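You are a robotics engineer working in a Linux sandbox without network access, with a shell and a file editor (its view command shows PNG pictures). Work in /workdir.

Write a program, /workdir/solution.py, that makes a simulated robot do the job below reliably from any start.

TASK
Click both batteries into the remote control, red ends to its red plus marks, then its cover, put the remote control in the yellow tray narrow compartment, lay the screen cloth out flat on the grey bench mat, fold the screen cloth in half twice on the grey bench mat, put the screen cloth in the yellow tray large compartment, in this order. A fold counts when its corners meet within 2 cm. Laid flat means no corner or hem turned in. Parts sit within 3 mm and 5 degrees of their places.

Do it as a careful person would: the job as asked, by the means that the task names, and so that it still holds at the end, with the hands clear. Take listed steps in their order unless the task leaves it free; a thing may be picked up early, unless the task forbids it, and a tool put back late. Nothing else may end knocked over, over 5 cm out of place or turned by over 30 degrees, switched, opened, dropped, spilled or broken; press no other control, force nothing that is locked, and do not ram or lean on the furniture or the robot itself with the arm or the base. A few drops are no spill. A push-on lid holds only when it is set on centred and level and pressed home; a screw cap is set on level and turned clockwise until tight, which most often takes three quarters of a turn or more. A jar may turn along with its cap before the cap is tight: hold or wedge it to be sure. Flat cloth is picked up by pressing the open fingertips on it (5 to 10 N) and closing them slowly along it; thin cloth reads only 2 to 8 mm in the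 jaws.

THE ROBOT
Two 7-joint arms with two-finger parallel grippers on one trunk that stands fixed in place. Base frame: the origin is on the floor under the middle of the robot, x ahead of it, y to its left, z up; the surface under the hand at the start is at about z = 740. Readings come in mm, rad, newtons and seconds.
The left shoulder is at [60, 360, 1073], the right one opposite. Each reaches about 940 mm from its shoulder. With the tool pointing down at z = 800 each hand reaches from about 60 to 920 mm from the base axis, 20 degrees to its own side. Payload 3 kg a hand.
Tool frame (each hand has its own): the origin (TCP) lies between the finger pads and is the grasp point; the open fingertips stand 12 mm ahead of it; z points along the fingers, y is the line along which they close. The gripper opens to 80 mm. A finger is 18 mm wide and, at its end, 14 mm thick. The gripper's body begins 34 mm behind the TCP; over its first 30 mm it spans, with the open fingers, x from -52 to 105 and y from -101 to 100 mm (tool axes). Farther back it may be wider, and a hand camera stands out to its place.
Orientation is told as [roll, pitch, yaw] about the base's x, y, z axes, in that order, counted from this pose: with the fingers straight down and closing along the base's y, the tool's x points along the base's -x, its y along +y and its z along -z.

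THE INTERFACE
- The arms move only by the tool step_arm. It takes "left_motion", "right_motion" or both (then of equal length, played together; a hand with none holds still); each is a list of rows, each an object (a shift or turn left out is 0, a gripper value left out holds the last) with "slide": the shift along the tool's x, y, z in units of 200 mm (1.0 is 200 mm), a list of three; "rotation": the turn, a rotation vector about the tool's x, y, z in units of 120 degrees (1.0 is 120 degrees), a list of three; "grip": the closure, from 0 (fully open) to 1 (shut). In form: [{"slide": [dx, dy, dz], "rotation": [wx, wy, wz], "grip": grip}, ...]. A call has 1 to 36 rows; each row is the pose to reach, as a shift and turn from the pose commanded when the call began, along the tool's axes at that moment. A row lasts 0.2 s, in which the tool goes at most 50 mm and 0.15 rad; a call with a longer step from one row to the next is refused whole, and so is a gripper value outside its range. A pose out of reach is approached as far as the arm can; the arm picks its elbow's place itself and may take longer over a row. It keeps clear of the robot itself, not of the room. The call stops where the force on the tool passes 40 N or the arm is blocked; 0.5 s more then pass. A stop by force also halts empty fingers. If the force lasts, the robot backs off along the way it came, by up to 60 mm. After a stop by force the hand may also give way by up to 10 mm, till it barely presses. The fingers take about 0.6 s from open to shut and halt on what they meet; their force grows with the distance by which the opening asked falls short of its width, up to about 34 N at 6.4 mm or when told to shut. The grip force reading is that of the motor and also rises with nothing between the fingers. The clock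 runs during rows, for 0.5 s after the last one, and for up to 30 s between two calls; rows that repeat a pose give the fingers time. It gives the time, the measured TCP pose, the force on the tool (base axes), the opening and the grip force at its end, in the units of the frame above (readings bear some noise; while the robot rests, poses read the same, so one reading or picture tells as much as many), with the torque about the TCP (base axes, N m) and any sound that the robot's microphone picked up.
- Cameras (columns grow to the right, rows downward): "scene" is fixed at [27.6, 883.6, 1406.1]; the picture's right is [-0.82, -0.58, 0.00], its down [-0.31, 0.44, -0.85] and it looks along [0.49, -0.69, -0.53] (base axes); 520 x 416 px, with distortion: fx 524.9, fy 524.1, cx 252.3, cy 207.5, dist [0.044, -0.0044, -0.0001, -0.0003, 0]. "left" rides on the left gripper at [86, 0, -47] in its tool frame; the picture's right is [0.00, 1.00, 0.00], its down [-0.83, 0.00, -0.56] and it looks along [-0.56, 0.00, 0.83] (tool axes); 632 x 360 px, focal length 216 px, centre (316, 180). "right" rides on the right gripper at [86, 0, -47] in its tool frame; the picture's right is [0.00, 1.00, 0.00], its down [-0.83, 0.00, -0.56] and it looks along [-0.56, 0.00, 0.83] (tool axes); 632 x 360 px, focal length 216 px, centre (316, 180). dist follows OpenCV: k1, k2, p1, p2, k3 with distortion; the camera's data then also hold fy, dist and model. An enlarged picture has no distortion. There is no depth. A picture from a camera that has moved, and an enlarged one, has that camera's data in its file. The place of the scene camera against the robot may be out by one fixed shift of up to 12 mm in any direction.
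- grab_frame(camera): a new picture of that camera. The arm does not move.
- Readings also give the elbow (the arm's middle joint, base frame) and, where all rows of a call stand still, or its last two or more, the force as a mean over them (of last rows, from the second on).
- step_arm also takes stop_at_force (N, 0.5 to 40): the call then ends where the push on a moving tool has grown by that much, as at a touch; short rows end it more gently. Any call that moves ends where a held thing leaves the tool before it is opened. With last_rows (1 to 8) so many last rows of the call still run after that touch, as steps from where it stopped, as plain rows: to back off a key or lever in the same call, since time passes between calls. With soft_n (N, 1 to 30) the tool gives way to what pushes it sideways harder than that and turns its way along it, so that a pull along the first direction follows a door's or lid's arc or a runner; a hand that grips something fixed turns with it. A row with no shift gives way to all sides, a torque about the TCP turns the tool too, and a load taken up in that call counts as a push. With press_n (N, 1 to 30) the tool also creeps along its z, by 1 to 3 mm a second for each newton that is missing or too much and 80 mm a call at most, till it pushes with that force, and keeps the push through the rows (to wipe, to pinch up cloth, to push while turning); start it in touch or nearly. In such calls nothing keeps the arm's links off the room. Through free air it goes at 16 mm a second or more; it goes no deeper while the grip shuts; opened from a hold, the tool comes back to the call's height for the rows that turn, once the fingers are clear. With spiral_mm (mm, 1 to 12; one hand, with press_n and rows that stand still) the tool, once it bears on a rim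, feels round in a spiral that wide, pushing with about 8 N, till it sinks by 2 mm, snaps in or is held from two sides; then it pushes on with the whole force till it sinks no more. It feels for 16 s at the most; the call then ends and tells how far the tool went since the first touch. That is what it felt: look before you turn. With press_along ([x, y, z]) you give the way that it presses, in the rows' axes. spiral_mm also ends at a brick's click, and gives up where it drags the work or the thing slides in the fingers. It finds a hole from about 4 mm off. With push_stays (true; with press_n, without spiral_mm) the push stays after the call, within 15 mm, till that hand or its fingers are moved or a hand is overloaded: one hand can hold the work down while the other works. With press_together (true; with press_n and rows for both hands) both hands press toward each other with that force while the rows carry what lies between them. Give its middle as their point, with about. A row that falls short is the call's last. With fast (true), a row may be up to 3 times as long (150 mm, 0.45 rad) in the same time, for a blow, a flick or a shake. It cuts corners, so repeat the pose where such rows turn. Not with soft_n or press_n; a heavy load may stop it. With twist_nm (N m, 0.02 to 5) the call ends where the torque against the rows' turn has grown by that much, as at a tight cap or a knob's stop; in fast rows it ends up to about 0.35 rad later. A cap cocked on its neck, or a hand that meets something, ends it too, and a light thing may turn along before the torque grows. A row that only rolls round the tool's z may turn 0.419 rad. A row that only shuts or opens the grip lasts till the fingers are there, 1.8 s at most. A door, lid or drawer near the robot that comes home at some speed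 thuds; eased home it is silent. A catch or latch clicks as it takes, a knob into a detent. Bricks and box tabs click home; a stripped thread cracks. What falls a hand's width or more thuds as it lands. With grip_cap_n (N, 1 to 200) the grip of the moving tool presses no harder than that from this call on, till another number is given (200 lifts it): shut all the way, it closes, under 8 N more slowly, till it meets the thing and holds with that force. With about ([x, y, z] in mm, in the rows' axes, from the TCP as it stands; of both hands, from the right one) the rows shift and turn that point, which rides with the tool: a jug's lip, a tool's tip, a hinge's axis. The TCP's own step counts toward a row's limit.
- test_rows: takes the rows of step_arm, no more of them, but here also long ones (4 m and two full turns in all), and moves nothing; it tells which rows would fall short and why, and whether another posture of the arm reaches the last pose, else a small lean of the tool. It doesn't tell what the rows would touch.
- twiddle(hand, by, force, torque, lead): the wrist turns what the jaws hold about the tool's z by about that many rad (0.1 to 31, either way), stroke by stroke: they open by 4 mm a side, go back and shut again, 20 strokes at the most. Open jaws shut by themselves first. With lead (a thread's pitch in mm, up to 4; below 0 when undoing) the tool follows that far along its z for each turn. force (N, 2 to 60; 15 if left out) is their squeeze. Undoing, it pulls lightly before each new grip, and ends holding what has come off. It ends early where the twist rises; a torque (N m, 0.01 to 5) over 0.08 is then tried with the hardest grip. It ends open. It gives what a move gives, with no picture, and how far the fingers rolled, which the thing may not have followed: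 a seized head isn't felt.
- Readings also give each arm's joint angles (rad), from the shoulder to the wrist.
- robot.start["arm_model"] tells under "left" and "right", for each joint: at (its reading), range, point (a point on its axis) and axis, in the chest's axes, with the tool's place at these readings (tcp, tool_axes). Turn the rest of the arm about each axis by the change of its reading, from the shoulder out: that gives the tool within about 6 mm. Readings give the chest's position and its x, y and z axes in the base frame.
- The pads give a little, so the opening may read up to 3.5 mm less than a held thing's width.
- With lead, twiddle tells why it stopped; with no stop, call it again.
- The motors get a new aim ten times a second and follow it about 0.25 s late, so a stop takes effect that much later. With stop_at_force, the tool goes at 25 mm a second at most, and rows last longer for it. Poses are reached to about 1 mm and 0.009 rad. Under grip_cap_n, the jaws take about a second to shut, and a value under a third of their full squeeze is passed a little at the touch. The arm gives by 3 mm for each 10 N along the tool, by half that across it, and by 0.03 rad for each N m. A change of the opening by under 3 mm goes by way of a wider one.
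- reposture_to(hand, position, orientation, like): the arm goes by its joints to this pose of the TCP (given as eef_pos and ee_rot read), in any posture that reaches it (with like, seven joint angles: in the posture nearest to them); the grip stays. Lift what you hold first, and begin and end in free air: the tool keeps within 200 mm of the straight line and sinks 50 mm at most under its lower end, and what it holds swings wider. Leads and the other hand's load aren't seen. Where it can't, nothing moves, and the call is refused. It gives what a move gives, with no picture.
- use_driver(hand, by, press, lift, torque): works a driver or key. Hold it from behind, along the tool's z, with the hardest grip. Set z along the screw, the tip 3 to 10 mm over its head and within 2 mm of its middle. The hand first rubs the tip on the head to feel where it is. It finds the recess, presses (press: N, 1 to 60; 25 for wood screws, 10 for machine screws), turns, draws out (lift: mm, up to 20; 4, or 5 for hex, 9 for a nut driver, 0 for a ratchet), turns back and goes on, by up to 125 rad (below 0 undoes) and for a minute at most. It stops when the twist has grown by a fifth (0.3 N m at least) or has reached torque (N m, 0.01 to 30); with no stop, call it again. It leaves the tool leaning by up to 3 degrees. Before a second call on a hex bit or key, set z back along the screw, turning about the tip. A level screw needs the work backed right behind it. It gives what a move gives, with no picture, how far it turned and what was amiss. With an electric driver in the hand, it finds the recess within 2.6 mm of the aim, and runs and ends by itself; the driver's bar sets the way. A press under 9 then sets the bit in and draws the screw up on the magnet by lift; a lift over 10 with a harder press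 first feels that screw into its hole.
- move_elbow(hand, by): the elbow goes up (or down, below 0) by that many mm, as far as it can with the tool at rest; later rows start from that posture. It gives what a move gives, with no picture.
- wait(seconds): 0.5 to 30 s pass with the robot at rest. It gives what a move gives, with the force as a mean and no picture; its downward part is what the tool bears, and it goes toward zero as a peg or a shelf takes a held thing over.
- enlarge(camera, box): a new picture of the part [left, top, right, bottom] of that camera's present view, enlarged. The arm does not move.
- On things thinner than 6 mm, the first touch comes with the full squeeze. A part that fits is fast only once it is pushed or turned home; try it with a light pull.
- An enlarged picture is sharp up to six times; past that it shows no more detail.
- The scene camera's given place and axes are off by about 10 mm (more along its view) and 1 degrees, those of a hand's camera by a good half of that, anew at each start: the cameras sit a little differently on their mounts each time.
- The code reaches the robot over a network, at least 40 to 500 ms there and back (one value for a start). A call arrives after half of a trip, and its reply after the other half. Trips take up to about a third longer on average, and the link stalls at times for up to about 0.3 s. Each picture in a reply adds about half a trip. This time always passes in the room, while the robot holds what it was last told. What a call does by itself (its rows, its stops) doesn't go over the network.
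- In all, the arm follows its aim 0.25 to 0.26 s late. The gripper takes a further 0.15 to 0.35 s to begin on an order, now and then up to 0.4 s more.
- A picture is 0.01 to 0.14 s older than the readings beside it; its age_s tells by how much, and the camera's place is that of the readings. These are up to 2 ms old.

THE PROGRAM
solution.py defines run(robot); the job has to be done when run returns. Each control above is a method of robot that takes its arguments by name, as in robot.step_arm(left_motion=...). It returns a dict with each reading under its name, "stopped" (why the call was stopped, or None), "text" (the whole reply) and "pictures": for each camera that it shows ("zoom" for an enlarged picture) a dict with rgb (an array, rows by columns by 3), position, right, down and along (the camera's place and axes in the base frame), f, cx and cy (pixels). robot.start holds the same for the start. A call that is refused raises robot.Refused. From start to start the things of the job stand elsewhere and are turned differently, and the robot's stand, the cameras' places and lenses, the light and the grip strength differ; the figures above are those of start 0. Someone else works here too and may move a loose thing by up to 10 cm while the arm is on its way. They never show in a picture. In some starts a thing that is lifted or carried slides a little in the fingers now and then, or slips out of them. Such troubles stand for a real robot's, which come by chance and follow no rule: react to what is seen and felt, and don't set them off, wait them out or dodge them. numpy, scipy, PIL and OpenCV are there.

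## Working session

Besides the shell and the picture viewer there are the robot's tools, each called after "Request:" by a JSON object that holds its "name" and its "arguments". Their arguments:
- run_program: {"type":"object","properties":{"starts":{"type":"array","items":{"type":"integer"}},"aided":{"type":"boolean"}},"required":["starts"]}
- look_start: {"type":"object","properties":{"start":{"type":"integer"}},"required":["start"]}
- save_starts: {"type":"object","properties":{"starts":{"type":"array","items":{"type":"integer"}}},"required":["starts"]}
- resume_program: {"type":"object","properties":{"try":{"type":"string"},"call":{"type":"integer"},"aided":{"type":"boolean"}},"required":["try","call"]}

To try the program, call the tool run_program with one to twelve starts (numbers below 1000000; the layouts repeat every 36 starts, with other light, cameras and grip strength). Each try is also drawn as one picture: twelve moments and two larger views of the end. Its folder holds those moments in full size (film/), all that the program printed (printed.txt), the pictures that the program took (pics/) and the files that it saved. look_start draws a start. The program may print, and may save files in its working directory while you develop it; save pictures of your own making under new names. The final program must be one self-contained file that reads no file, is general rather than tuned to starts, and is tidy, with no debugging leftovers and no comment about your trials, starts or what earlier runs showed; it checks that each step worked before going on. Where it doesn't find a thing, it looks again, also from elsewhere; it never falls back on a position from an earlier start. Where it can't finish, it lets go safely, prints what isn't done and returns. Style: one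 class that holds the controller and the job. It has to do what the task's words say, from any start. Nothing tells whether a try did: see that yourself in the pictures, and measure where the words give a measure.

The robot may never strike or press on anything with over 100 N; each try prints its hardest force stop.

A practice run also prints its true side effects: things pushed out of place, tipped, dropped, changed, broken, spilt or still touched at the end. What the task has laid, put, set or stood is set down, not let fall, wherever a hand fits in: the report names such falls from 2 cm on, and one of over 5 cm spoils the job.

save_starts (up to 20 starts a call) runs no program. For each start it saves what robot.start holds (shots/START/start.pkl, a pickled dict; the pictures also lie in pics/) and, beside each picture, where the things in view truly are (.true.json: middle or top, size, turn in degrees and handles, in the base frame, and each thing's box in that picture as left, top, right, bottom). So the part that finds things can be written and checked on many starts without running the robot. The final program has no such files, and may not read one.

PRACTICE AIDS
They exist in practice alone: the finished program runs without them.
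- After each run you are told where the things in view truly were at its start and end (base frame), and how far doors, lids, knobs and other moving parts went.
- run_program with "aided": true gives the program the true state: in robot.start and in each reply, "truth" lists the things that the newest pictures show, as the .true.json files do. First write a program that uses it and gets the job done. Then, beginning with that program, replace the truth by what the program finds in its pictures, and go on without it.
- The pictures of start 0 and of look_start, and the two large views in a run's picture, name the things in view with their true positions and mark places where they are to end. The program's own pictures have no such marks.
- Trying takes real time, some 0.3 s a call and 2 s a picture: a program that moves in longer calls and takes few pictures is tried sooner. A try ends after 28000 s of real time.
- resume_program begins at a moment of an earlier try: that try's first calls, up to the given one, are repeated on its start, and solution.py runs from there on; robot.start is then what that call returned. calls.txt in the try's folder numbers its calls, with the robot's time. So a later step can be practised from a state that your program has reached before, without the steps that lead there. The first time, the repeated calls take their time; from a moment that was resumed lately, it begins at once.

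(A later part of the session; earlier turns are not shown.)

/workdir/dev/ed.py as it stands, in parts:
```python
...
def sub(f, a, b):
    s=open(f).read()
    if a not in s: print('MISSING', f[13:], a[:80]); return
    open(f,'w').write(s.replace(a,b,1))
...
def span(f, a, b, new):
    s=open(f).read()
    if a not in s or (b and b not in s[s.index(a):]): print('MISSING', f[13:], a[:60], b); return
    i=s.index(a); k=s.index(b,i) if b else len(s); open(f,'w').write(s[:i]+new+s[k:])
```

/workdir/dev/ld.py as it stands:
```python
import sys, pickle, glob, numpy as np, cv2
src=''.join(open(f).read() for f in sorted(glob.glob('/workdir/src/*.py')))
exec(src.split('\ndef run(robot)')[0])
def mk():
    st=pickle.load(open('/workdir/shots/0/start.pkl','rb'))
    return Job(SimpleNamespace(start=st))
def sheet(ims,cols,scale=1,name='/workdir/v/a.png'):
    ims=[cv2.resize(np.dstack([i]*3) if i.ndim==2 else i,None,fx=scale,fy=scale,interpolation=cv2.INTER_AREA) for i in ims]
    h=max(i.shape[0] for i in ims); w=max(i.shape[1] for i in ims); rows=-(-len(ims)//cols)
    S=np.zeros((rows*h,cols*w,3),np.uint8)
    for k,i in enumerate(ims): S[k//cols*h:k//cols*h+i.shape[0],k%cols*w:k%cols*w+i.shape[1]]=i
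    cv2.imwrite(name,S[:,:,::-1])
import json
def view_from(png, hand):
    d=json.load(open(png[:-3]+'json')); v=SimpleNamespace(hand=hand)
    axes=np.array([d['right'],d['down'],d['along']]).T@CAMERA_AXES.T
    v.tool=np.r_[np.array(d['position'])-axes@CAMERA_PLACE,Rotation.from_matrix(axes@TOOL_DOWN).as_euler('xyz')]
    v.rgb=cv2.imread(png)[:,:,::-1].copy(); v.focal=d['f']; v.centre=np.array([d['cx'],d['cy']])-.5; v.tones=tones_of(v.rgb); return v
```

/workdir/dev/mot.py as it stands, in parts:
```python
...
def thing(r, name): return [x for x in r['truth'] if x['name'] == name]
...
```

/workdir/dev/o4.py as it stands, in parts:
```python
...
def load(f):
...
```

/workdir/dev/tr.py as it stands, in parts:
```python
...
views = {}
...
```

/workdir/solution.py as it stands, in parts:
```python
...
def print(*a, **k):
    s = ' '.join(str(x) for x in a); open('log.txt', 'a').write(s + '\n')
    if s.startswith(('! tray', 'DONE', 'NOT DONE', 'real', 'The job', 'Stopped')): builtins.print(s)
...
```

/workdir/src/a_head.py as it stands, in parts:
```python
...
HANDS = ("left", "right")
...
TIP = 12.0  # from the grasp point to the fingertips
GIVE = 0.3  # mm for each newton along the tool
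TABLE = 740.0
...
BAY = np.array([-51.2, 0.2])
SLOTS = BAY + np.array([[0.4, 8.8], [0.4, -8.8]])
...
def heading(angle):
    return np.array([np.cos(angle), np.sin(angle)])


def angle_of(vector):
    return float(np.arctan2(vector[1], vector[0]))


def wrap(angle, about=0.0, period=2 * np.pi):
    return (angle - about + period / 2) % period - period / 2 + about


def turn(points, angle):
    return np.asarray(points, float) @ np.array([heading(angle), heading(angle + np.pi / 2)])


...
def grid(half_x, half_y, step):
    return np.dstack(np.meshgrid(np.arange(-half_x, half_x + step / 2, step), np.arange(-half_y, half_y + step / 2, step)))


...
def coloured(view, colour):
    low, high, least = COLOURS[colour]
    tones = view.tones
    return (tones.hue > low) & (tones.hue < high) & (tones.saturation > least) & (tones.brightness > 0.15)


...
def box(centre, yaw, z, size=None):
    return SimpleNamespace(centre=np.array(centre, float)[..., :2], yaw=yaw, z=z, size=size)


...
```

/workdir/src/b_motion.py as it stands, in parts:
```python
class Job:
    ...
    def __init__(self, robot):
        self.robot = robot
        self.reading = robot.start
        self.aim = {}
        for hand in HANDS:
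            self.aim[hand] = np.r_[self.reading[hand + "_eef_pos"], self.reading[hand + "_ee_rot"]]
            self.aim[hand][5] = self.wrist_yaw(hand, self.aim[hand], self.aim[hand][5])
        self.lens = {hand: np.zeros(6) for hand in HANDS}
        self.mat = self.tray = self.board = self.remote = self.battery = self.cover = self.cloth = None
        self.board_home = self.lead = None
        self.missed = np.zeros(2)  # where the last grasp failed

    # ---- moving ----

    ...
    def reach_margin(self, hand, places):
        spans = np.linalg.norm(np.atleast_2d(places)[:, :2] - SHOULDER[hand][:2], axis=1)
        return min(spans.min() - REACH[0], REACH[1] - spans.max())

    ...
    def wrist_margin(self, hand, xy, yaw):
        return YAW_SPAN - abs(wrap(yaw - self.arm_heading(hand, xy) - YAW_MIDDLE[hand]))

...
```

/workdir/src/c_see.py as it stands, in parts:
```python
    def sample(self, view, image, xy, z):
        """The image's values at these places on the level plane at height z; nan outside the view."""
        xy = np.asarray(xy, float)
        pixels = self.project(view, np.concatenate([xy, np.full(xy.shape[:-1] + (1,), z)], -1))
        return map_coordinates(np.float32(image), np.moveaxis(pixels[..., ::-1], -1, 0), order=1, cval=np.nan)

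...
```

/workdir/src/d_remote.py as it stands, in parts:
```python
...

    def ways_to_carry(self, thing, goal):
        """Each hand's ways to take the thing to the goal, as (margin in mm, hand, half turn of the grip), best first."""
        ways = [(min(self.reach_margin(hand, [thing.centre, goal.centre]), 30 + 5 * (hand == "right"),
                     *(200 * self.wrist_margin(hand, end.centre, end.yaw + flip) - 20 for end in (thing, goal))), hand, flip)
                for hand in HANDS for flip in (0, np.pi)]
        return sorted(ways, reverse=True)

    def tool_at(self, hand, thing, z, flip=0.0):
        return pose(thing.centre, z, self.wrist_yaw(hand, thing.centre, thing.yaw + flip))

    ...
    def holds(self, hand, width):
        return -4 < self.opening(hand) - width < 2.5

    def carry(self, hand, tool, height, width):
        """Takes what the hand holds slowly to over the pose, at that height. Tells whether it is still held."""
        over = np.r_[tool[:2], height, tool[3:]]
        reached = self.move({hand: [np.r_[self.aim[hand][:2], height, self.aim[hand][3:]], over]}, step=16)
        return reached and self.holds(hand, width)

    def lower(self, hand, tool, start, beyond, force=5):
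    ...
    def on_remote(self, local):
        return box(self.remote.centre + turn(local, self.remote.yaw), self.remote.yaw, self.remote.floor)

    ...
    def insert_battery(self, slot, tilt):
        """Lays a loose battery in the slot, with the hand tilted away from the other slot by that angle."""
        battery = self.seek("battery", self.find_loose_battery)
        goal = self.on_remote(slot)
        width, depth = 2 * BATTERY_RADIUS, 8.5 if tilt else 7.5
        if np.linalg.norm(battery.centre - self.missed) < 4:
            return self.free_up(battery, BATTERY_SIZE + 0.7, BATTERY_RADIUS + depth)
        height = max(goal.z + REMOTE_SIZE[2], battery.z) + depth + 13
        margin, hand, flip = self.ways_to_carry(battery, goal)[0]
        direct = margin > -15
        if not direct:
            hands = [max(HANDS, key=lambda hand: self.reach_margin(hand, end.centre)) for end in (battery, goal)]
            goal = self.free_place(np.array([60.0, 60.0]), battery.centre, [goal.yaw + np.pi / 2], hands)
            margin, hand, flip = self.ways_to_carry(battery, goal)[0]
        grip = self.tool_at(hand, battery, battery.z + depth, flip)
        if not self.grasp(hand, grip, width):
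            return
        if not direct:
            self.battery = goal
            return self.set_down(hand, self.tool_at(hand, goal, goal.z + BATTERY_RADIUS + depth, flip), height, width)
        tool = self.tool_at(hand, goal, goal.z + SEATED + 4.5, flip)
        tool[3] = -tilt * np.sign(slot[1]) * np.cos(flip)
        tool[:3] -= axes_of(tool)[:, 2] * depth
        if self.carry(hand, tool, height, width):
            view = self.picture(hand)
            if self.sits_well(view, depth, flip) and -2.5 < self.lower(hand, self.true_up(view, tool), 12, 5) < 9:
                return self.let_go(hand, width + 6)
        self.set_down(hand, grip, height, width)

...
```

```bash
cd /workdir; sed -n 1,110p runs/072_start6343/log.txt | cut -c1-210; cat dev/tr.py; cat dev/full.py
```

```text
#29 fit_batteries t48 r69
  grasp r [ 503. -175.] 12.4 
  lower 0.5 
  press -0.5  snap
  grasp l [ 476. -152.] 12.9 
  NOTE 69 left hand : row 8 (row 8: the arm is stretched; short by 4.0 mm and 0.052 rad)
  carry FAILED 12.5 ['left hand out of reach, approached as far as the arm can: row 8 (row 8: the arm is stretched; short by 4.0 mm and 0.052 rad)'] 
  lower -3.4 
  grasp l [ 476. -153.] 12.6 
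  NOTE 89 left hand : row 9 (row 9: the arm is stretched; short by 10.0 mm and 0.157 rad)
  carry FAILED 12.6 ['left hand out of reach, approached as far as the arm can: row 9 (row 9: the arm is stretched; short by 10.0 mm and 0.157 rad)'] 
  lower 1.5 
  grasp l [ 475. -153.] 12.5 
  NOTE 109 left hand : row 9 (row 9: the arm is stretched; short by 9.0 mm and 0.14 rad)
  carry FAILED 12.5 ['left hand out of reach, approached as far as the arm can: row 9 (row 9: the arm is stretched; short by 9.0 mm and 0.14 rad)'] 
  lower 2.9 
  grasp l [ 473. -156.] 12.6 
  NOTE 129 left hand : row 8 (row 8: the arm is stretched; short by 3.0 mm and 0.052 rad)
  carry FAILED 12.6 ['left hand out of reach, approached as far as the arm can: row 8 (row 8: the arm is stretched; short by 3.0 mm and 0.052 rad)'] 
  lower 4.3 
  grasp l [ 473. -156.] 12.5 
  NOTE 149 left hand : row 9 (row 9: the arm is stretched; short by 10.0 mm and 0.157 rad)
  carry FAILED 12.5 ['left hand out of reach, approached as far as the arm can: row 9 (row 9: the arm is stretched; short by 10.0 mm and 0.157 rad)'] 
  lower -0.3 
  grasp l [ 473. -156.] 12.4 
  carry FAILED 0.1 ['stopped in row 8 (left hand): the held thing left the tool; the commanded pose is now the measured one'] 
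  carry FAILED 0.1 [] 
  grasp l [ 473. -155.] 12.6 
  NOTE 185 left hand : row 8 (row 8: the arm is stretched; short by 3.0 mm and 0.035 rad)
  carry FAILED 12.8 ['left hand out of reach, approached as far as the arm can: row 8 (row 8: the arm is stretched; short by 3.0 mm and 0.035 rad)'] 
  lower 2.2 
  grasp l [ 471. -157.] 12.6 
  NOTE 205 left hand : row 9 (row 9: the arm is stretched; short by 10.0 mm and 0.157 rad)
  carry FAILED 12.6 ['left hand out of reach, approached as far as the arm can: row 9 (row 9: the arm is stretched; short by 10.0 mm and 0.157 rad)'] 
  lower 0.7 
  grasp l [ 471. -158.] 13.0 
  NOTE 225 left hand : row 8 (row 8: the arm is stretched; short by 4.0 mm and 0.052 rad)
  carry FAILED 13.0 ['left hand out of reach, approached as far as the arm can: row 8 (row 8: the arm is stretched; short by 4.0 mm and 0.052 rad)'] 
  lower -0.9 
  grasp l [ 469. -159.] 12.3 
  NOTE 245 left hand : row 8 (row 8: the arm is stretched; short by 3.0 mm and 0.052 rad)
  carry FAILED 12.3 ['left hand out of reach, approached as far as the arm can: row 8 (row 8: the arm is stretched; short by 3.0 mm and 0.052 rad)'] 
  lower 0.1 
  grasp l [ 469. -159.] 13.0 
  NOTE 265 left hand : row 8 (row 8: the arm is stretched; short by 4.0 mm and 0.052 rad)
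  carry FAILED 13.0 ['left hand out of reach, approached as far as the arm can: row 8 (row 8: the arm is stretched; short by 4.0 mm and 0.052 rad)'] 
  lower -1.3 
  grasp l [ 468. -160.] 12.6 
  NOTE 285 left hand : row 8 (row 8: the arm is stretched; short by 3.0 mm and 0.035 rad)
  carry FAILED 12.6 ['left hand out of reach, approached as far as the arm can: row 8 (row 8: the arm is stretched; short by 3.0 mm and 0.035 rad)'] 
  lower 3.3 
  grasp l [ 469. -159.] 12.7 
  NOTE 305 left hand : row 8 (row 8: the arm is stretched; short by 3.0 mm and 0.052 rad)
  carry FAILED 12.7 ['left hand out of reach, approached as far as the arm can: row 8 (row 8: the arm is stretched; short by 3.0 mm and 0.052 rad)'] 
  lower 0.9 
  grasp l [ 468. -160.] 12.2 
  NOTE 325 left hand : row 8 (row 8: the arm is stretched; short by 4.0 mm and 0.052 rad)
  carry FAILED 12.4 ['left hand out of reach, approached as far as the arm can: row 8 (row 8: the arm is stretched; short by 4.0 mm and 0.052 rad)'] 
  lower 2.2 
Stopped: the batteries do not click in. Not done: clicking in the batteries; clicking on the cover; putting the remote control in the tray; laying out and folding the cloth; putting the cloth in the tray; leavi
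#331 withdraw t696 r904
# tracer: wraps Job methods; everything goes to log.txt
def corners(j): return np.array(j.robot.truth['screen cloth'][0]['own_corners'])
fmt = lambda L: ' '.join('(%d %d)' % tuple(d) for d in np.round(L))
views = {}
def short(x):
    if isinstance(x, SimpleNamespace): return '<%s %.0f>' % (x.centre.round().astype(int).tolist(), np.degrees(x.yaw)) if hasattr(x, 'yaw') else '<v>'
    if isinstance(x, (tuple, list)): return ' '.join(map(short, x))
    return str(np.round(x, 1)) if isinstance(x, (float, np.ndarray)) else str(x)
def trace(name, before=None, after=None):
    f = getattr(Job, name)
    def g(j, *a, **k):
        n = len(j.robot.log)
        if before: before(j, *a, **k)
        r = f(j, *a, **k)
        if after:
            heard = ''.join(l[2].get('text', '').partition('heard:')[2].partition('\n')[0] for l in j.robot.log[n:])
            s = after(j, r, *a, **k)
            if s is not None: print(' ', name, s, heard)
        return r
    setattr(Job, name, g)
def mark(name): trace(name, before=lambda j, *a: print('#%d %s t%.0f r%.0f' % (len(j.robot.log) - 1, name, j.reading['time_s'], time.time() - T0)))
def gaps(j, tag):
    if not j.robot.truth: views[tag] = (j.cloth, None, j.lens); return print(' ', tag, j.cloth.size.round())
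    K = corners(j)[:, :2]; yaw = wrap(j.cloth.yaw, 0, np.pi / 2)
    if tag == 'strip': L = turn(K - K[0], -yaw); print('!', tag, fmt([L[3], L[2] - L[1]]), j.cloth.size.round())
    elif tag != 'flat':
        yaw = wrap(j.cloth.yaw + np.pi / 4, angle_of(K.mean(0) - j.cloth.centre), np.pi / 2)
        print('!', tag, fmt(turn(K[[0, 3, 2, 1]] - K.mean(0), -yaw)), 'max', round(max(np.linalg.norm(a - b) for a in K for b in K)), j.cloth.size.round())
    views[tag + str(sum(t.startswith(tag) for t in views) or '')] = (j.cloth, K, j.lens); pickle.dump(views, open('views.pkl', 'wb'))
T0 = time.time()
for n in ('fit_batteries', 'fit_cover', 'stow_remote', 'make_room', 'lay_flat', 'first_fold', 'second_fold', 'carry_cloth', 'restore_board', 'withdraw'): mark(n)
trace('fit_lens', after=lambda j, r, v: None if r is not None else 'FAILED')
trace('grasp', after=lambda j, r, h, t, w: '%s %s %s%s' % (h[0], t[:2].round(), j.opening(h), '' if r else ' FAILED'))
trace('carry', after=lambda j, r, h, *a: None if r else 'FAILED %s %s' % (j.opening(h), extra(j.reading)[-1:]))
trace('sits_well', after=lambda j, r, *a: None if r else 'NO')
trace('lower', after=lambda j, r, *a, **k: short(r))
trace('press', after=lambda j, r, *a: short(r))
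trace('jaws', after=lambda j, r, hs, o, **k: None if 'spiral_mm' not in k else 'spiral z%.1f' % j.measured(hs[0])[2])
trace('push_board', after=lambda j, r, w, d: '%.0f %.0f' % (np.degrees(w), d))
trace('see_board', after=lambda j, r: short(r) + ' %.2f room %.0f' % (r.score, j.cloth_site(r)[0]))
trace('is_flat', after=lambda j, r, c, y: '%s %.3f %s' % (r, c.area / CLOTH_SIDE ** 2, j.robot.truth['screen cloth'][0]['lies_open'] if j.robot.truth else ''))
trace('shut', after=lambda j, r, hs, **k: ' '.join('%s/%.0f' % (j.opening(h), j.reading[h + '_grip_force']) for h in hs))
trace('first_fold', before=lambda j, *a: gaps(j, 'flat'))
def run(robot): Job(Rec(robot)).work()
V = dict(txt=0)
def tent(j, r, hand, yaw):
    return '%s %.0f' % (hand[0], r)
trace('overhang', after=tent)
def peek(j, r, floor, *a):
    if not j.robot.truth: return
    t = j.measured('left'); scene(j, np.r_[t[:2], 770], 170); K = corners(j)[[0, 3, 2, 1]]; c = j.robot.truth['screen cloth'][0]
    g = lambda K: round(max(np.linalg.norm(a - b) for a in K for b in K))
    return '%s %s %d/%d top %d' % ('tray' if floor > TABLE else 'mat', ' '.join('(%d %d %d)' % tuple(k) for k in np.round(np.c_[turn(K[:, :2] - K[:, :2].mean(0), -j.lead), K[:, 2] - K[:, 2].min()])), g(K[:, :2]), g(K), c['top_z'])
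trace('smooth', after=peek)
trace('clamp', before=lambda j, *a: gaps(j, 'q'))
trace('bare_margin', before=lambda j, *a: gaps(j, 'strip'))
trace('tip_over', before=lambda j, r: print('  tip', short(r), r.size.round()))
trace('free_up', before=lambda j, t, *a: print('  free_up', short(t)))
```

```bash
cd /workdir; cat dev/rec.py dev/cx.py; python3 dev/table.py 071 072; cat /tmp/e.py; cat dev/ed.py; nproc
```

```text
import pickle, time
class Rec:
    def __init__(s, robot): s._r = robot; s.start = robot.start; s.Refused = robot.Refused; s.log = [('start', {}, robot.start)]; s.truth = {}; s.note(robot.start)
    def note(s, r):
        for n in {t['name'] for t in r.get('truth', [])}: s.truth[n] = [t for t in r['truth'] if t['name'] == n]
    def __getattr__(s, n):
        f = getattr(s._r, n)
        def g(**kw):
            t = time.time()
            try: r = f(**kw)
            except s.Refused as e: print('  REFUSED', n, str(e)[:150]); raise
            if n == 'reposture_to' and np.abs(np.array(r[kw['hand'] + '_joint angles']) - kw['like']).max() > 0.3: print('  REPOSED', r[kw['hand'] + '_joint angles'], extra(r))
            r['real'] = time.time() - t; s.log.append((n, kw, r)); s.note(r)
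            if 'limit at 40' in r.get('text', ''): print('  HARD', len(s.log) - 1, {k: (len(v) if isinstance(v, list) else v) for k, v in kw.items()}, extra(r)[-1][:30], [r[h + '_wrist_force'] for h in HANDS if h + '_motion' in kw], r['text'].partition('limit at 40')[2][:V.get('txt', 0)])
            for w in ('out of reach', 'other arm', 'blocked'):
                if w in r.get('text', ''): print('  NOTE', len(s.log) - 1, [l.replace('out of reach, approached as far as the arm can', '')[:90] for l in r['text'].split('\n') if w in l][0]); break
            return r
        return g
    def dump(s): pickle.dump(s.log, open('log.pkl', 'wb'))
def extra(r):
    return [l[:160] for l in r['text'].split('\n') if not any(l.startswith(k) for k in ('left_', 'right_', 'chest', 'time_s', 'right joints', 'left joints'))]

def cloth_truth(j, tag=''):
    c = j.robot.truth['screen cloth'][0]; K = np.array(c['own_corners'])
    gap = max(np.linalg.norm(a - b) for a in K for b in K)
    print('!', tag, 'gap %.0f' % gap, K.astype(int).tolist(), 'top', c['top_z'], 'open', c['lies_open'])
    return K
def scene(j, centre, half=220):
    if not hasattr(j, 'sc'): j.sc = j.robot.grab_frame(camera='scene')['pictures']['scene']
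    p = j.sc; q = np.array([p['right'], p['down'], p['along']]) @ (np.array(centre) - p['position'])
    u = q[:2] / q[2] * p['f'] + [p['cx'], p['cy']]; w = half / q[2] * p['f']
    j.robot.enlarge(camera='scene', box=[int(max(0, u[0] - w)), int(max(0, u[1] - w * .8)), int(min(520, u[0] + w)), int(min(416, u[1] + w * .8))])
def eye(j, h='left'): j.robot.enlarge(camera=h, box=[176, 190, 456, 348])
def show(j, h, tag=''):
    r = j.reading; print('!', tag, h[0], r[h + '_eef_pos'], r[h + '_ee_rot'], 'F', r[h + '_wrist_force'], 'M', r[h + '_moment'], 'open', r[h + '_opening'], r[h + '_grip_force'], extra(r))
def resumed(robot):
    robot = Rec(robot)
    if 'left_eef_pos' not in robot.start: robot.start = robot.wait(seconds=0.5)
    return Job(robot)
def variant(tag):
    for k in range(99):
        try: os.mkdir(f'/workdir/var/{tag}_{k}'); return k
        except FileExistsError: pass
def scoop_pose(inner, yaw, side, W, h):
    roll = side * np.arcsin(h / (max(W, 30) + 14)); t = pose(inner, 0, yaw, 0, roll); A = axes_of(t)
    t[:2] -= (A @ [0, side * W / 2, TIP])[:2]
    t[2] = TABLE + 0.2 - (A @ [0, -side * (W / 2 + 14), TIP])[2]
    return t
5814  ex  9 Q[r-12 l+19 b( -3+11) g28] m[r -5 l -3 b( +7-17) g20] t[r -1 l +2 b( +1-10) g10]
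5868  ex 13 Q[r -1 l+12 b( -9+11) g19] m[r -1 l +1 b( -7 -3) g11] t[r +0 l +1 b( -6 -9) g16]
5918  ex  3 Q[r +8 l +0 b( -9+12) g15] m[r+15 l-14 b( -3 +6) g24] t[r+16 l -5 b( -3+13) g24]
5941  ex 16 Q[r +1 l+10 b( -1 +0) g25] m[r +6 l +5 b( -7+17) g18] t[r +9 l +2 b(-11+20) g23]
5981  ex  3 Q[r +7 l -4 b( +5 -9) g13] m[r+14 l -2 b( +4-10) g18] t[r+17 l -4 b( +3 -1) g21]
6020  ex 12 Q[r -1 l -4 b( +1-16) g16] m[r -2 l -3 b( +0 -5) g12] t[r -0 l -2 b( +0 -6) g12]
6060  ex  7 Q[r +8 l +4 b( -8+14) g16] m[r+11 l -4 b( -7 +2) g20] t[r+19 l +4 b( -1 +7) g22]
6110  ex 12 Q[r +5 l +6 b( -7+16) g17] m[r +5 l -2 b( -7+20) g21] t[r+12 l +2 b( -4+14) g20]
6149  ex 15 Q[r -1 l+14 b( -9+10) g20] m[r +1 l +4 b( -1 +9) g11] t[r +3 l +6 b( -5+14) g15]
6189  ex  8 Q[r+10 l -2 b( +1+10) g14] m[r +6 l -3 b( +6+15) g23] m[r+10 l -8 b( +7 +8) g22] t[r+15 l +3 b( +9+11) g25]
6212  ex 10 Q[r -3 l+10 b( -7+12) g18] m[r -2 l +5 b( -6 +5) g14] t[r -2 l +3 b( -6+11) g19]
6250  ex 17 Q[r +5 l +8 b( +3+14) g26] m[r+13 l -5 b( +7 +9) g23] m[r+11 l +0 b( +7 +8) g23] m[r+14 l -2 b( +7+10) g23] t[r+15 l +7 b( +9+13) g30]
6266  ex  9 Q[r -5 l+22 b(-13-16) g32] m[r -2 l+10 b(-10 -3) g13] t[r -2 l +2 b(-14-10) g18]
6304  ex  5 Q[r-14 l+18 b( -6+12) g31] m[r-10 l +9 b( -5 +7) g20] t[r-10 l +6 b( -7+12) g23]
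6381  ex  2 Q[r-14 l+19 b( -8 +9) g34] m[r-12 l +6 b( -6+10) g22] t[r-10 l +6 b( -6 +2) g19]
6418  ex  7 Q[r -6 l -4 b(-18-26) g32] m[r +4 l -2 b( +0-21) g21] t[r -4 l +2 b(-16 -5) g17]
6457  ex  4 Q[r-13 l+16 b( -7+11) g29] m[r -9 l +2 b( +1-11) g14] t[r-10 l +8 b( -2 +0) g18]
6495  ex 12 Q[r +1 l -8 b( +3-20) g23] m[r +2 l +0 b( +5 -8) g13] m[r +8 l +6 b( +2-10) g22] m[r+12 l +6 b( +2 -6) g23] t[r+13 l -6 b( +7-18) g26]
6537  ex 17 Q[r -2 l+13 b( -6+13) g23] m[r-10 l -4 b( -5 +6) g27] t[r -4 l -7 b( -2 -1) g21]
6575  ex 14 Q[r -4 l+13 b( -9+15) g24] m[r -1 l +3 b( -5 +1) g 7] t[r -2 l +8 b( -7+14) g21]
6616  ex  8 Q[r-13 l+18 b( -7+10) g40] m[r-10 l +8 b( -6 +2) g27] t[r-12 l +3 b( -6 +7) g28]
exec(open('/workdir/dev/ed.py').read())
span(C, '''        pixels = np.indices(view.rgb.shape[1::-1]).T''', '''        z = (BOARD_TOP if gap_to(self.board, cover.centre)''', '''        places = self.locate(view, np.indices(view.rgb.shape[1::-1]).T, self.remote.z)
        apart = (gap_to(self.remote, places) > 2.5) & (gap_to(self.mat, places) < 0)
        cover = self.find_dark(view, BOARD_TOP + COVER_SIZE[2], COVER_SIZE[:2] + 1, 11, apart)
        if cover is None:
            return None
''')
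import re
A,B,C,D,E,F=['/workdir/src/'+f for f in ('a_head.py','b_motion.py','c_see.py','d_remote.py','e_cloth.py','f_job.py')]
def sub(f, a, b):
    s=open(f).read()
    if a not in s: print('MISSING', f[13:], a[:80]); return
    open(f,'w').write(s.replace(a,b,1))
def drop(f, pat):
    L=open(f).read().split('\n'); open(f,'w').write('\n'.join(l for l in L if not re.search(pat,l)))
def span(f, a, b, new):
    s=open(f).read()
    if a not in s or (b and b not in s[s.index(a):]): print('MISSING', f[13:], a[:60], b); return
    i=s.index(a); k=s.index(b,i) if b else len(s); open(f,'w').write(s[:i]+new+s[k:])
2
```

```bash
cd /workdir; cat > /tmp/e.py <<'EOF'
exec(open('/workdir/dev/ed.py').read())
sub(D, '''    def ways_to_carry(self, thing, goal):
        """Each hand's ways to take the thing to the goal, as (margin in mm, hand, half turn of the grip), best first."""
        ways = [(min(self.reach_margin(hand, [thing.centre, goal.centre]), 30 + 5 * (hand == "right"),
''', '''    def ways_to_carry(self, thing, goal, lean=0):
        """Each hand's ways to take the thing to the goal, as (margin in mm, hand, half turn of the grip), best first.

        `lean` is how far the wrist stands beside the goal when the hand is tilted there.
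        """
        ways = [(min(self.reach_margin(hand, [thing.centre, goal.centre, goal.centre + lean]), 30 + 5 * (hand == "right"),
''')
sub(D, '''        margin, hand, flip = self.ways_to_carry(battery, goal)[0]
        direct = margin > -15
''', '''        lean = turn([0, WRIST * np.sin(tilt) * np.sign(slot[1])], goal.yaw)
        margin, hand, flip = self.ways_to_carry(battery, goal, lean)[0]
        direct = margin > -15
''')
sub(A, '''GIVE = 0.3''', '''WRIST = 240.0  # from the wrist to the grasp point
GIVE = 0.3''')
EOF
python3 /tmp/e.py; cat dev/ld.py; cat /tmp/r.py; python3 /tmp/r.py | cut -c1-150 | tail -70; ls shots/7; cat shots/7/pics/*right.true.json 2>/dev/null | head -c 1500
```

```text
import sys, pickle, glob, numpy as np, cv2
src=''.join(open(f).read() for f in sorted(glob.glob('/workdir/src/*.py')))
exec(src.split('\ndef run(robot)')[0])
def mk():
    st=pickle.load(open('/workdir/shots/0/start.pkl','rb'))
    return Job(SimpleNamespace(start=st))
def sheet(ims,cols,scale=1,name='/workdir/v/a.png'):
    ims=[cv2.resize(np.dstack([i]*3) if i.ndim==2 else i,None,fx=scale,fy=scale,interpolation=cv2.INTER_AREA) for i in ims]
    h=max(i.shape[0] for i in ims); w=max(i.shape[1] for i in ims); rows=-(-len(ims)//cols)
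    S=np.zeros((rows*h,cols*w,3),np.uint8)
    for k,i in enumerate(ims): S[k//cols*h:k//cols*h+i.shape[0],k%cols*w:k%cols*w+i.shape[1]]=i
    cv2.imwrite(name,S[:,:,::-1])
import json
def view_from(png, hand):
    d=json.load(open(png[:-3]+'json')); v=SimpleNamespace(hand=hand)
    axes=np.array([d['right'],d['down'],d['along']]).T@CAMERA_AXES.T
    v.tool=np.r_[np.array(d['position'])-axes@CAMERA_PLACE,Rotation.from_matrix(axes@TOOL_DOWN).as_euler('xyz')]
    v.rgb=cv2.imread(png)[:,:,::-1].copy(); v.focal=d['f']; v.centre=np.array([d['cx'],d['cy']])-.5; v.tones=tones_of(v.rgb); return v
exec(open('/workdir/dev/ld.py').read())
import re
rows=[]
for run,b0 in (('065',None),('066',None),('067',8.5),('068',8),('069',6.5),('071',6.5),('072',8.5)):
  for f in sorted(glob.glob(f'/workdir/runs/{run}_start*/log.txt')):
    try: V=pickle.load(open(f[:-7]+'views.pkl','rb'))
    except Exception: continue
    txt=open(f).read()
    if 'q' not in V or 'strip' not in V: continue
    b=b0
    if b is None:
        m=re.search(r"'(?:spine|bias2|bias)': ([\d.]+)",txt)
        if not m: print(run, txt[:100]); continue
        b=float(m.group(1))
    n=sum(k.startswith('strip') for k in V)
    s,K,_=V['strip']; q,Q,_=V['q']
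    if K is None or n>1: continue
    tips=tips_of(s,wrap(s.yaw,0,np.pi)); yaw=angle_of(tips[1]-tips[3]); al,ac=heading(yaw),heading(yaw+np.pi/2)
    sm=(tips[0]+tips[2])/2; hm=(tips[1]+tips[3])/2
    d=turn((Q[1]+Q[2]-Q[0]-Q[3])/2,-yaw)
    f1=[(sm-K.mean(0))@al,(hm-K.mean(0))@al,(tips[0]-tips[2])@al]
    for ins in (15,35):
        p=sm-ins*ac; e=[edge_of(s,p,yaw+k) for k in (0,np.pi)]; f1.append(((e[0]+e[1])/2-sm)@al)
    f1.append(np.degrees(wrap(angle_of(tips[0]-tips[2])-yaw)))
    after=txt[txt.find('! strip'):]
    m=re.search(r'shut ([\d.]+)/(\d+) ([\d.]+)/',after); op=[float(m.group(i)) for i in (1,2,3)] if m else [0,0,0]
    L=re.search(r'overhang l (-?\d+)',after) or re.search(r' L (-?\d+)',after); R=re.search(r'overhang (?:r )?(-?\d+)',after)
    rows.append([int(f.split('start')[1][:4]),b,*d,*f1,*op,float(L.group(1)) if L else np.nan,float(R.group(1)) if R else np.nan,*s.centre,np.degrees(yaw)])
A=np.array(rows); np.save('/tmp/A.npy',A)
names='n b x y sm hm len m15 m35 ang opL gf opR L R cx cy yaw'.split()
print(' '.join('%5s'%n for n in names))
for r in A[np.argsort(A[:,3])]: print(' '.join('%5.0f'%v if i not in (1,4,5,7,8,9,10,12) else '%5.1f'%v for i,v in enumerate(r)))
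y=A[:,3]; X=np.c_[np.ones(len(A)),A[:,1]]; c=np.linalg.lstsq(X,y,rcond=None)[0]; res=y-X@c; print(c,res.std())
for i in range(4,len(names)):
    ok=np.isfinite(A[:,i]); print(names[i], '%.2f'%np.corrcoef(A[ok,i],res[ok])[0,1], end='; ')
    n     b     x     y    sm    hm   len   m15   m35   ang   opL    gf   opR     L     R    cx    cy   yaw
 4499   8.5   -24   -20   5.3   0.3   321   1.1   1.0  -0.3   3.2    29   2.1   nan   nan   511    72     4
 3696   2.0    14   -13   2.3  -2.9   321   1.5   0.6  -0.0   2.1    31   2.3   nan   nan   486    91     9
 3811   2.0     8   -12   7.1  -1.8   321  -0.3  -1.1  -0.8   2.0    18   2.5   nan   nan   471   -12    21
 5345   6.5     8    -8   5.6   0.0   321   1.2   0.7  -0.4   1.8    26   2.5   -14   -13   488   172   -16
 5981   6.5     2    -8   6.0  -1.5   326  -0.6  -0.8  -0.7   9.3    20   2.3    -5    -7   482    92   -22
 5918   6.5     6    -6   7.6   0.7   325   0.7   0.1  -0.8   3.4     9   3.0   -23   -14   491    48     9
 5579   6.5     7    -5   5.4  -0.2   321   1.1   0.4  -0.2   2.3     4   2.3   -11   -10   510    70     4
 3655  10.0   -24    -4   7.0   1.4   323   0.2  -0.1  -0.3   2.1    17   2.7   nan   nan   485    79    14
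 5461   6.5     1    -3   5.5   0.0   322   1.6   1.2  -0.9   6.6    29   2.2   -18    -8   486    98     9
 4578   8.5     9    -3   7.3   0.2   325   1.1   0.2  -1.0   1.6    29   2.1   nan   nan   463   135   -11
 6060   6.5     9    -2   6.7   0.1   325   1.0   1.0  -0.7   9.7    20   2.4   -13    -9   496   112    11
 5539   6.5     5    -1   5.6  -2.7   322   0.1  -0.4  -0.7   7.6    17   2.5   -19    -5   473   -19    20
 4619   8.5    15    -1   6.1  -0.2   324   0.8   0.4  -0.2   3.1    36   2.3   nan   nan   498   102     5
 3580   2.0    -2    -0   4.5  -0.8   318   1.4   1.1  -0.1   2.3     6   2.1   nan   nan   491   123   -11
 6418   8.5    -6     1   5.5  -2.1   321   0.1  -0.1  -0.0   3.1    27   2.3   -13   -22   509   116    10
 3858  10.0    -6     2   6.1  -0.2   321   0.9   0.8  -0.8   2.5     5   2.6   nan   nan   472   134   -13
 3459   2.0    15     3   4.6  -0.7   323   0.9   0.6  -0.1   1.9    37   2.1   nan   nan   512   104     4
 3733   6.0    13     3   7.1  -1.7   322  -0.1  -0.7  -1.2   3.2    23   2.2   nan   nan   490    99    10
 3498   6.0    10     4   5.8   0.0   322   0.2  -0.0  -0.2   3.6    17   2.4   nan   nan   470   131   -16
 3851   6.0    -7     5   4.0  -0.6   324   2.0   1.6  -0.4   9.4    26   2.6   nan   nan   513    87     5
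 4539   8.5    15     6   4.5  -1.4   321   0.9   0.9  -0.5   2.8    35   1.8   nan   nan   509   102     3
 4506   8.5     6     6   3.7  -0.7   318   1.6   0.9   0.2   3.0    31   2.6   nan   nan   467   135   -16
 3617   6.0     8     7   5.0  -1.4   323   1.0   0.1  -0.1   3.0    35   2.2   nan   nan   496   170   -15
 5941   6.5     7     7   5.7  -0.2   322   1.3   0.7  -0.4   7.5    19   2.7   -27    -5   510   113     9
 4381   8.5    17     7   4.6  -2.2   320   0.8   0.1  -0.8   2.9    29   2.2   nan   nan   491    99    10
 4459   8.5     7     7   7.3  -1.5   320   0.3  -0.5  -0.6   3.3    24   3.0   nan   nan   473   -18    21
 4660   8.5     9     8   2.9  -2.8   322   0.6   0.2  -0.2   3.3    30   2.5   nan   nan   489   121   -11
 5868   6.5     7     9   3.9  -3.7   321   0.7  -0.3   0.1   3.0    27   2.5   -23   -11   502   108    12
 5308   6.5     6     9   6.3   0.9   320   0.6   0.3  -0.1   3.1    30   2.5   -10   -14   493   124   -11
 5267   6.5     0     9   6.6   0.5   324   0.6   0.5  -0.5   7.2    28   2.2   -34   -14   486    98     1
 6212   8.5     5    10   5.1  -0.9   322   1.6   0.4  -0.8   3.2    31   2.6   -15   -10   495   117    18
 5383   6.5     8    11   5.5  -0.9   325   1.4   0.9  -0.3   3.2    30   2.4   -18   -13   477    75    13
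 6537   8.5     8    11   5.0  -2.3   321   0.5  -0.3  -0.7   3.2    27   2.5   -16   -13   489   108     4
 6575   8.5     7    11   4.9  -0.8   321   1.1   0.6  -0.3   3.1    24   2.3   -26   -12   487    41    -8
 3771  10.0    -7    11   9.0   0.9   325   0.1  -0.5  -1.0   1.8    16   2.5   nan   nan   511    90     3
 3539  10.0     8    12   6.6   0.3   324   1.0   0.8  -0.7   2.0    16   2.3   nan   nan   485    97     2
 5586   6.5     5    14   7.3   0.7   324  -0.1  -0.3  -0.4   7.1    21   2.0   -31   -15   471   128   -15
 5499   6.5     4    15   5.4  -1.3   322  -0.1  -0.8  -0.5   7.2    28   2.4   -30   -10   511    92     4
 4697   8.5     4    17   4.2  -0.3   321   1.9   1.7  -0.5   6.0    32   2.0   nan   nan   491   174   -14
 4344   8.5     6    19   5.8   0.9   318   1.2   0.6  -0.0   7.4    30   2.4   nan   nan   489    94     9
 6266   8.5    12    20   6.8  -0.6   320   1.0   0.5  -0.6   2.8    36   2.1   -19   -13   494    64    11
 6457   8.5     1    21   6.5   0.3   324   1.3   0.9  -0.4   3.9    24   2.5   -27   -23   512   156     8
 4419   8.5     5    22   6.3  -0.4   325   0.5  -0.2  -0.8   3.4    32   2.1   nan   nan   512    94     4
 6304   8.5     3    22   5.0  -1.6   322   0.8   0.4  -0.5   3.5    27   2.6   -30   -21   500    95     6
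 6616   8.5     3    23   5.6  -1.8   323  -0.1  -0.2  -0.6   9.3    24   2.5   -39   -10   525   196    -2
 6381   8.5     3    23   6.6  -0.7   325   0.1   0.1  -0.9   4.0    17   2.8   -30   -18   536    82     1
 5187   6.5    14    23   6.4  -0.8   325   1.0   0.5  -0.9   6.5    28   2.0   -14   -17   516   106     4
 4735   8.5     6    24   6.3  -0.8   323   0.7   0.1  -0.9   7.6    29   2.3   nan   nan   477    81    15
 5226   6.5     6    26   7.0   1.5   320   1.0   0.8  -0.4   3.3    28   2.1   -29   -21   466   134   -15
 5424   6.5    22    35   6.7   1.8   319   0.9   0.8  -0.1   7.4    26   2.3   -38   -17   481    82     9
[-6.27416669  1.90811073] 10.75083231594288
sm 0.09; hm 0.12; len -0.05; m15 0.01; m35 0.06; ang 0.02; opL 0.29; gf 0.24; opR -0.14; L -0.67; R -0.50; cx 0.16; cy 0.18; yaw 0.01; 
pics
start.pkl
{"time_s": 0.0, "things": [{"name": "remote control", "centre": [591.0, -170.0, 761.0], "size": [175.0, 46.0, 27.0], "yaw": -130.0, "tilt": 0, "foot_top_z": [748.0, 775.0], "box": [340, 15, 450, 133]}, {"name": "battery", "centre": [503.0, -175.0, 755.0], "size": [50.0, 14.0, 14.0], "yaw": -130.0, "tilt": 6, "foot_top_z": [747.0, 763.0], "box": [404, 0, 430, 20]}, {"name": "battery", "centre": [475.0, -152.0, 755.0], "size": [50.0, 14.0, 14.0], "yaw": 50.0, "tilt": 6, "foot_top_z": [747.0, 763.0]}, {"name": "battery cover", "centre": [560.0, -79.0, 757.0], "size": [65.0, 46.0, 18.0], "yaw": -136.0, "tilt": 0, "foot_top_z": [748.0, 766.0], "box": [445, 15, 511, 89]}, {"name": "yellow tray narrow compartment", "top": [719.0, 390.0, 744.0], "size": [206.0, 82.0], "yaw": -90.0}, {"name": "screen cloth", "centre": [534.0, 93.0, 753.0], "corners": [[624.0, 205.0, 744.0], [409.0, 168.0, 742.0], [439.0, -32.0, 741.0], [646.0, 8.0, 741.0]], "top_z": 788.0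, "own_corners": [[439.0, -32.0, 741.0], [646.0, 8.0, 741.0], [624.0, 205.0, 744.0], [409.0, 168.0, 742.0]], "lies_open": 0.42, "box": [505, 0, 632, 121]}, {"name": "grey bench mat", "top": [530.0, 60.0, 740.0], "size": [448.0, 899.0], "yaw": 0.0}, {"name": "yellow tray large compartment", "top": [566.0, 391.0, 744.0], "size": [206.0, 212.0], "yaw": -90.0}, {"name": "remote board", "centre": [559.0, -143.0, 745.0], "size": [156.0, 210.0, 10.0], "yaw": 140.0, "tilt": 0, "foot_top_z": [740.0, 750.0], "box": [322, 0, 522, 144]}, {"name":
```

```bash
cd /workdir; cat > /tmp/bat.py <<'EOF'
exec(open('/workdir/dev/ld.py').read())
j=mk()
for L in range(36):
    T={}
    for f in glob.glob(f'/workdir/shots/{L}/pics/*.true.json'):
        th=json.load(open(f))['things']
        for n in {t['name'] for t in th}:
            c=[t for t in th if t['name']==n]
            if len(c)>=len(T.get(n,[])): T[n]=c
    try:
        r=T['remote control'][0]; j.remote=box(r['centre'],np.radians(r['yaw']),775); j.remote.floor=748
        cl=np.array(T['screen cloth'][0]['centre'][:2])
        bs=[box(b['centre'],np.radians(b['yaw']),755) for b in T['battery']]
        cv=T['battery cover'][0]
    except KeyError as e: print(L,'missing',e); continue
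    outward=[np.linalg.norm(j.on_remote(s*[1,11]).centre-cl) for s in SLOTS]
    order=np.argsort(outward); s=''
    for k,idx in enumerate(order):
        slot=SLOTS[idx]; goal=j.on_remote(slot); tilt=0.35*k
        lean=turn([0,WRIST*np.sin(tilt)*np.sign(slot[1])],goal.yaw)
        for b in bs:
            m,h,f=j.ways_to_carry(b,goal,lean)[0]; s+=' %s%4.0f'%(h[0],m)
            if m<-15:
                b2=box(b.centre,goal.yaw+np.pi/2,755); m,h,f=j.ways_to_carry(b2,goal,lean)[0]; s+='>%s%4.0f'%(h[0],m)
        s+=' |'
    goal=j.on_remote(BAY); c=box(cv['centre'],wrap(np.radians(cv['yaw']),goal.yaw,np.pi),760); m,h,f=j.ways_to_carry(c,goal)[0]
    print(L,goal.centre.round(),s,h[0],round(m))
EOF
python3 /tmp/bat.py
```

```text
0 [ 324. -247.]  r  34 l -16>r  34 | l  30 l -16>l  30 | l 30
1 [ 386. -228.]  r  35 r  33 | l  30 l  10 | r 35
2 [ 403. -193.]  r  35 r   6 | r  35 r   2 | r 35
3 [ 534. -224.]  r  35 r  35 | r  35 r  35 | r 35
4 [ 581. -151.]  r  35 r  35 | r  35 r  35 | r 35
5 [ 420. -171.]  r  35 l  30 | r  35 l  30 | r 35
6 [ 397. -316.]  r  35 r  35 | l  30 l  -6 | r 35
7 [ 624. -131.]  r  35 l  30 | r  35 r  -1 | r 35
8 [ 487. -167.]  r  35 r  35 | r  35 r  35 | r 35
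9 [ 382. -208.]  r  35 r  35 | l  30 l  30 | r 35
10 [ 415. -222.]  r  35 r   1 | r  35 r  -2 | r 35
11 [ 323. -136.]  r  35 r  35 | l  30 l  30 | r 31
12 [ 427. -177.]  r  35 r  35 | r  35 r  35 | r 35
13 [ 451. -182.]  r  35 l  10 | r  35 l  10 | r 35
14 [ 472. -159.]  r  35 r  35 | r  35 r  35 | r 35
15 [ 496. -246.]  r  35 r  35 | r  35 r  35 | r 35
16 [ 452. -247.]  r  35 r  33 | r  35 r  33 | r 35
17 [ 453. -134.]  r  35 r  35 | r  35 r  35 | r 35
18 [ 472. -139.]  r  35 l  21 | r  35 l  21 | r 35
19 [ 536. -299.]  r  35 r  35 | r  35 r  35 | r 35
20 [ 375. -154.]  r  35 r  35 | r  35 r  35 | r 35
21 [ 392. -147.]  r  35 l  30 | r  35 l  30 | r 35
22 [462.  57.]  r  35 r  35 | r  35 r  35 | r 35
23 [ 415. -260.]  r  35 r   3 | l  30 r  -1 | r 35
24 [ 525. -241.]  r  35 r  35 | r  35 r  35 | r 35
25 [ 480. -293.]  r  35 r  35 | r  35 r  35 | r 35
26 [ 452. -287.]  r  35 r  35 | r  35 r  35 | r 35
27 [ 431. -355.]  r  19 r  35 | r  19 r  35 | r 35
28 [540. -53.]  r  35 r  35 | r  35 r  35 | r 35
29 [ 392. -279.]  r  35 r  35 | l  30 l  30 | r 35
30 [ 461. -248.]  r  35 l -17>r  35 | r  35 l -17>r  35 | r 35
31 [ 473. -364.]  r  35 r   2 | r  35 r   2 | r 35
32 [ 525. -228.]  r  35 r  35 | r  35 r  35 | r 35
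33 [ 408. -115.]  r  35 l  30 | r  35 l  30 | r 35
34 [487. -98.]  r  35 r -30>r  35 | r  35 r -30>r  35 | r 35
35 [ 506. -295.]  r  35 r  35 | r  35 r  35 | r 35
```

```bash
cd /workdir; cat > /tmp/e.py <<'EOF'
exec(open('/workdir/dev/ed.py').read())
span(D, '''        ways = [(min(self.reach_margin(hand, [thing.centre, goal.centre, goal.centre + lean])''', '''    def tool_at(''', '''        def margin(hand, flip):
            if any(failed == hand and np.linalg.norm(tool[:2] - goal.centre) < 12 and abs(wrap(tool[5] - goal.yaw - flip)) < 0.3
                   for failed, tool in self.unreached):
                return -np.inf
            wrist = min(self.wrist_margin(hand, end.centre, end.yaw + flip) for end in (thing, goal))
            reach = self.reach_margin(hand, [thing.centre, goal.centre, goal.centre + lean])
            return min(reach, 200 * wrist - 20, 30 + 5 * (hand == "right"))

        return sorted(((margin(hand, flip), hand, flip) for hand in HANDS for flip in (0, np.pi)), reverse=True)

''')
sub(D, '''        return reached and self.holds(hand, width)
''', '''        if not reached and not self.reading["stopped"]:
            self.unreached.append((hand, tool))
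        return reached and self.holds(hand, width)
''')
sub(B, '''        self.missed = np.zeros(2)  # where the last grasp failed
''', '''        self.missed = np.zeros(2)  # where the last grasp failed
        self.unreached = []  # (hand, pose) of each carry that fell short
''')
EOF
python3 /tmp/e.py; python3 /tmp/bat.py | head -8
cat > /tmp/s.py <<'EOF'
exec(open('/workdir/dev/ld.py').read())
j=mk(); ims=[]
tag=sys.argv[1]
for run in sys.argv[2:]:
  for f in sorted(glob.glob(f'/workdir/runs/{run}_start*/views.pkl')):
    V=pickle.load(open(f,'rb'))
    if tag not in V: continue
    c,K,lens=V[tag]; j.lens=lens
    lead=wrap(c.yaw+np.pi/4, angle_of(K.mean(0)-c.centre), np.pi/2)
    yaw=lead+np.pi/4
    o=K.mean(0)-25*heading(lead)
    G=o+turn(grid(55,55,0.4),yaw)
    b=j.sample(c.view,c.view.tones.brightness,G,c.z); m=j.sample(c.view,coloured(c.view,'orange'),G,c.z)>0.5
    med=np.median(b[m]); im=np.uint8(np.clip(np.nan_to_num((b/med-1)*600+150),0,255)); im[~m]=0; im=np.dstack([im]*3).copy()
    for k,col in zip(range(4),((255,0,0),(0,255,0),(0,120,255),(255,255,0))):
        p=(turn(K[k]-o,-yaw)+55)/0.4; cv2.circle(im,(int(p[0]),int(p[1])),3,col,-1)
    cv2.putText(im,f.split('start')[1][:4],(3,14),0,0.5,(255,255,255)); ims.append(im)
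sheet(ims,6)
EOF
python3 /tmp/s.py q 071 072
```

```text
0 [ 324. -247.]  r  34 l -16>r  34 | l  30 l -16>l  30 | l 30
1 [ 386. -228.]  r  35 r  33 | l  30 l  10 | r 35
2 [ 403. -193.]  r  35 r   6 | r  35 r   2 | r 35
3 [ 534. -224.]  r  35 r  35 | r  35 r  35 | r 35
4 [ 581. -151.]  r  35 r  35 | r  35 r  35 | r 35
5 [ 420. -171.]  r  35 l  30 | r  35 l  30 | r 35
6 [ 397. -316.]  r  35 r  35 | l  30 l  -6 | r 35
7 [ 624. -131.]  r  35 l  30 | r  35 r  -1 | r 35
```

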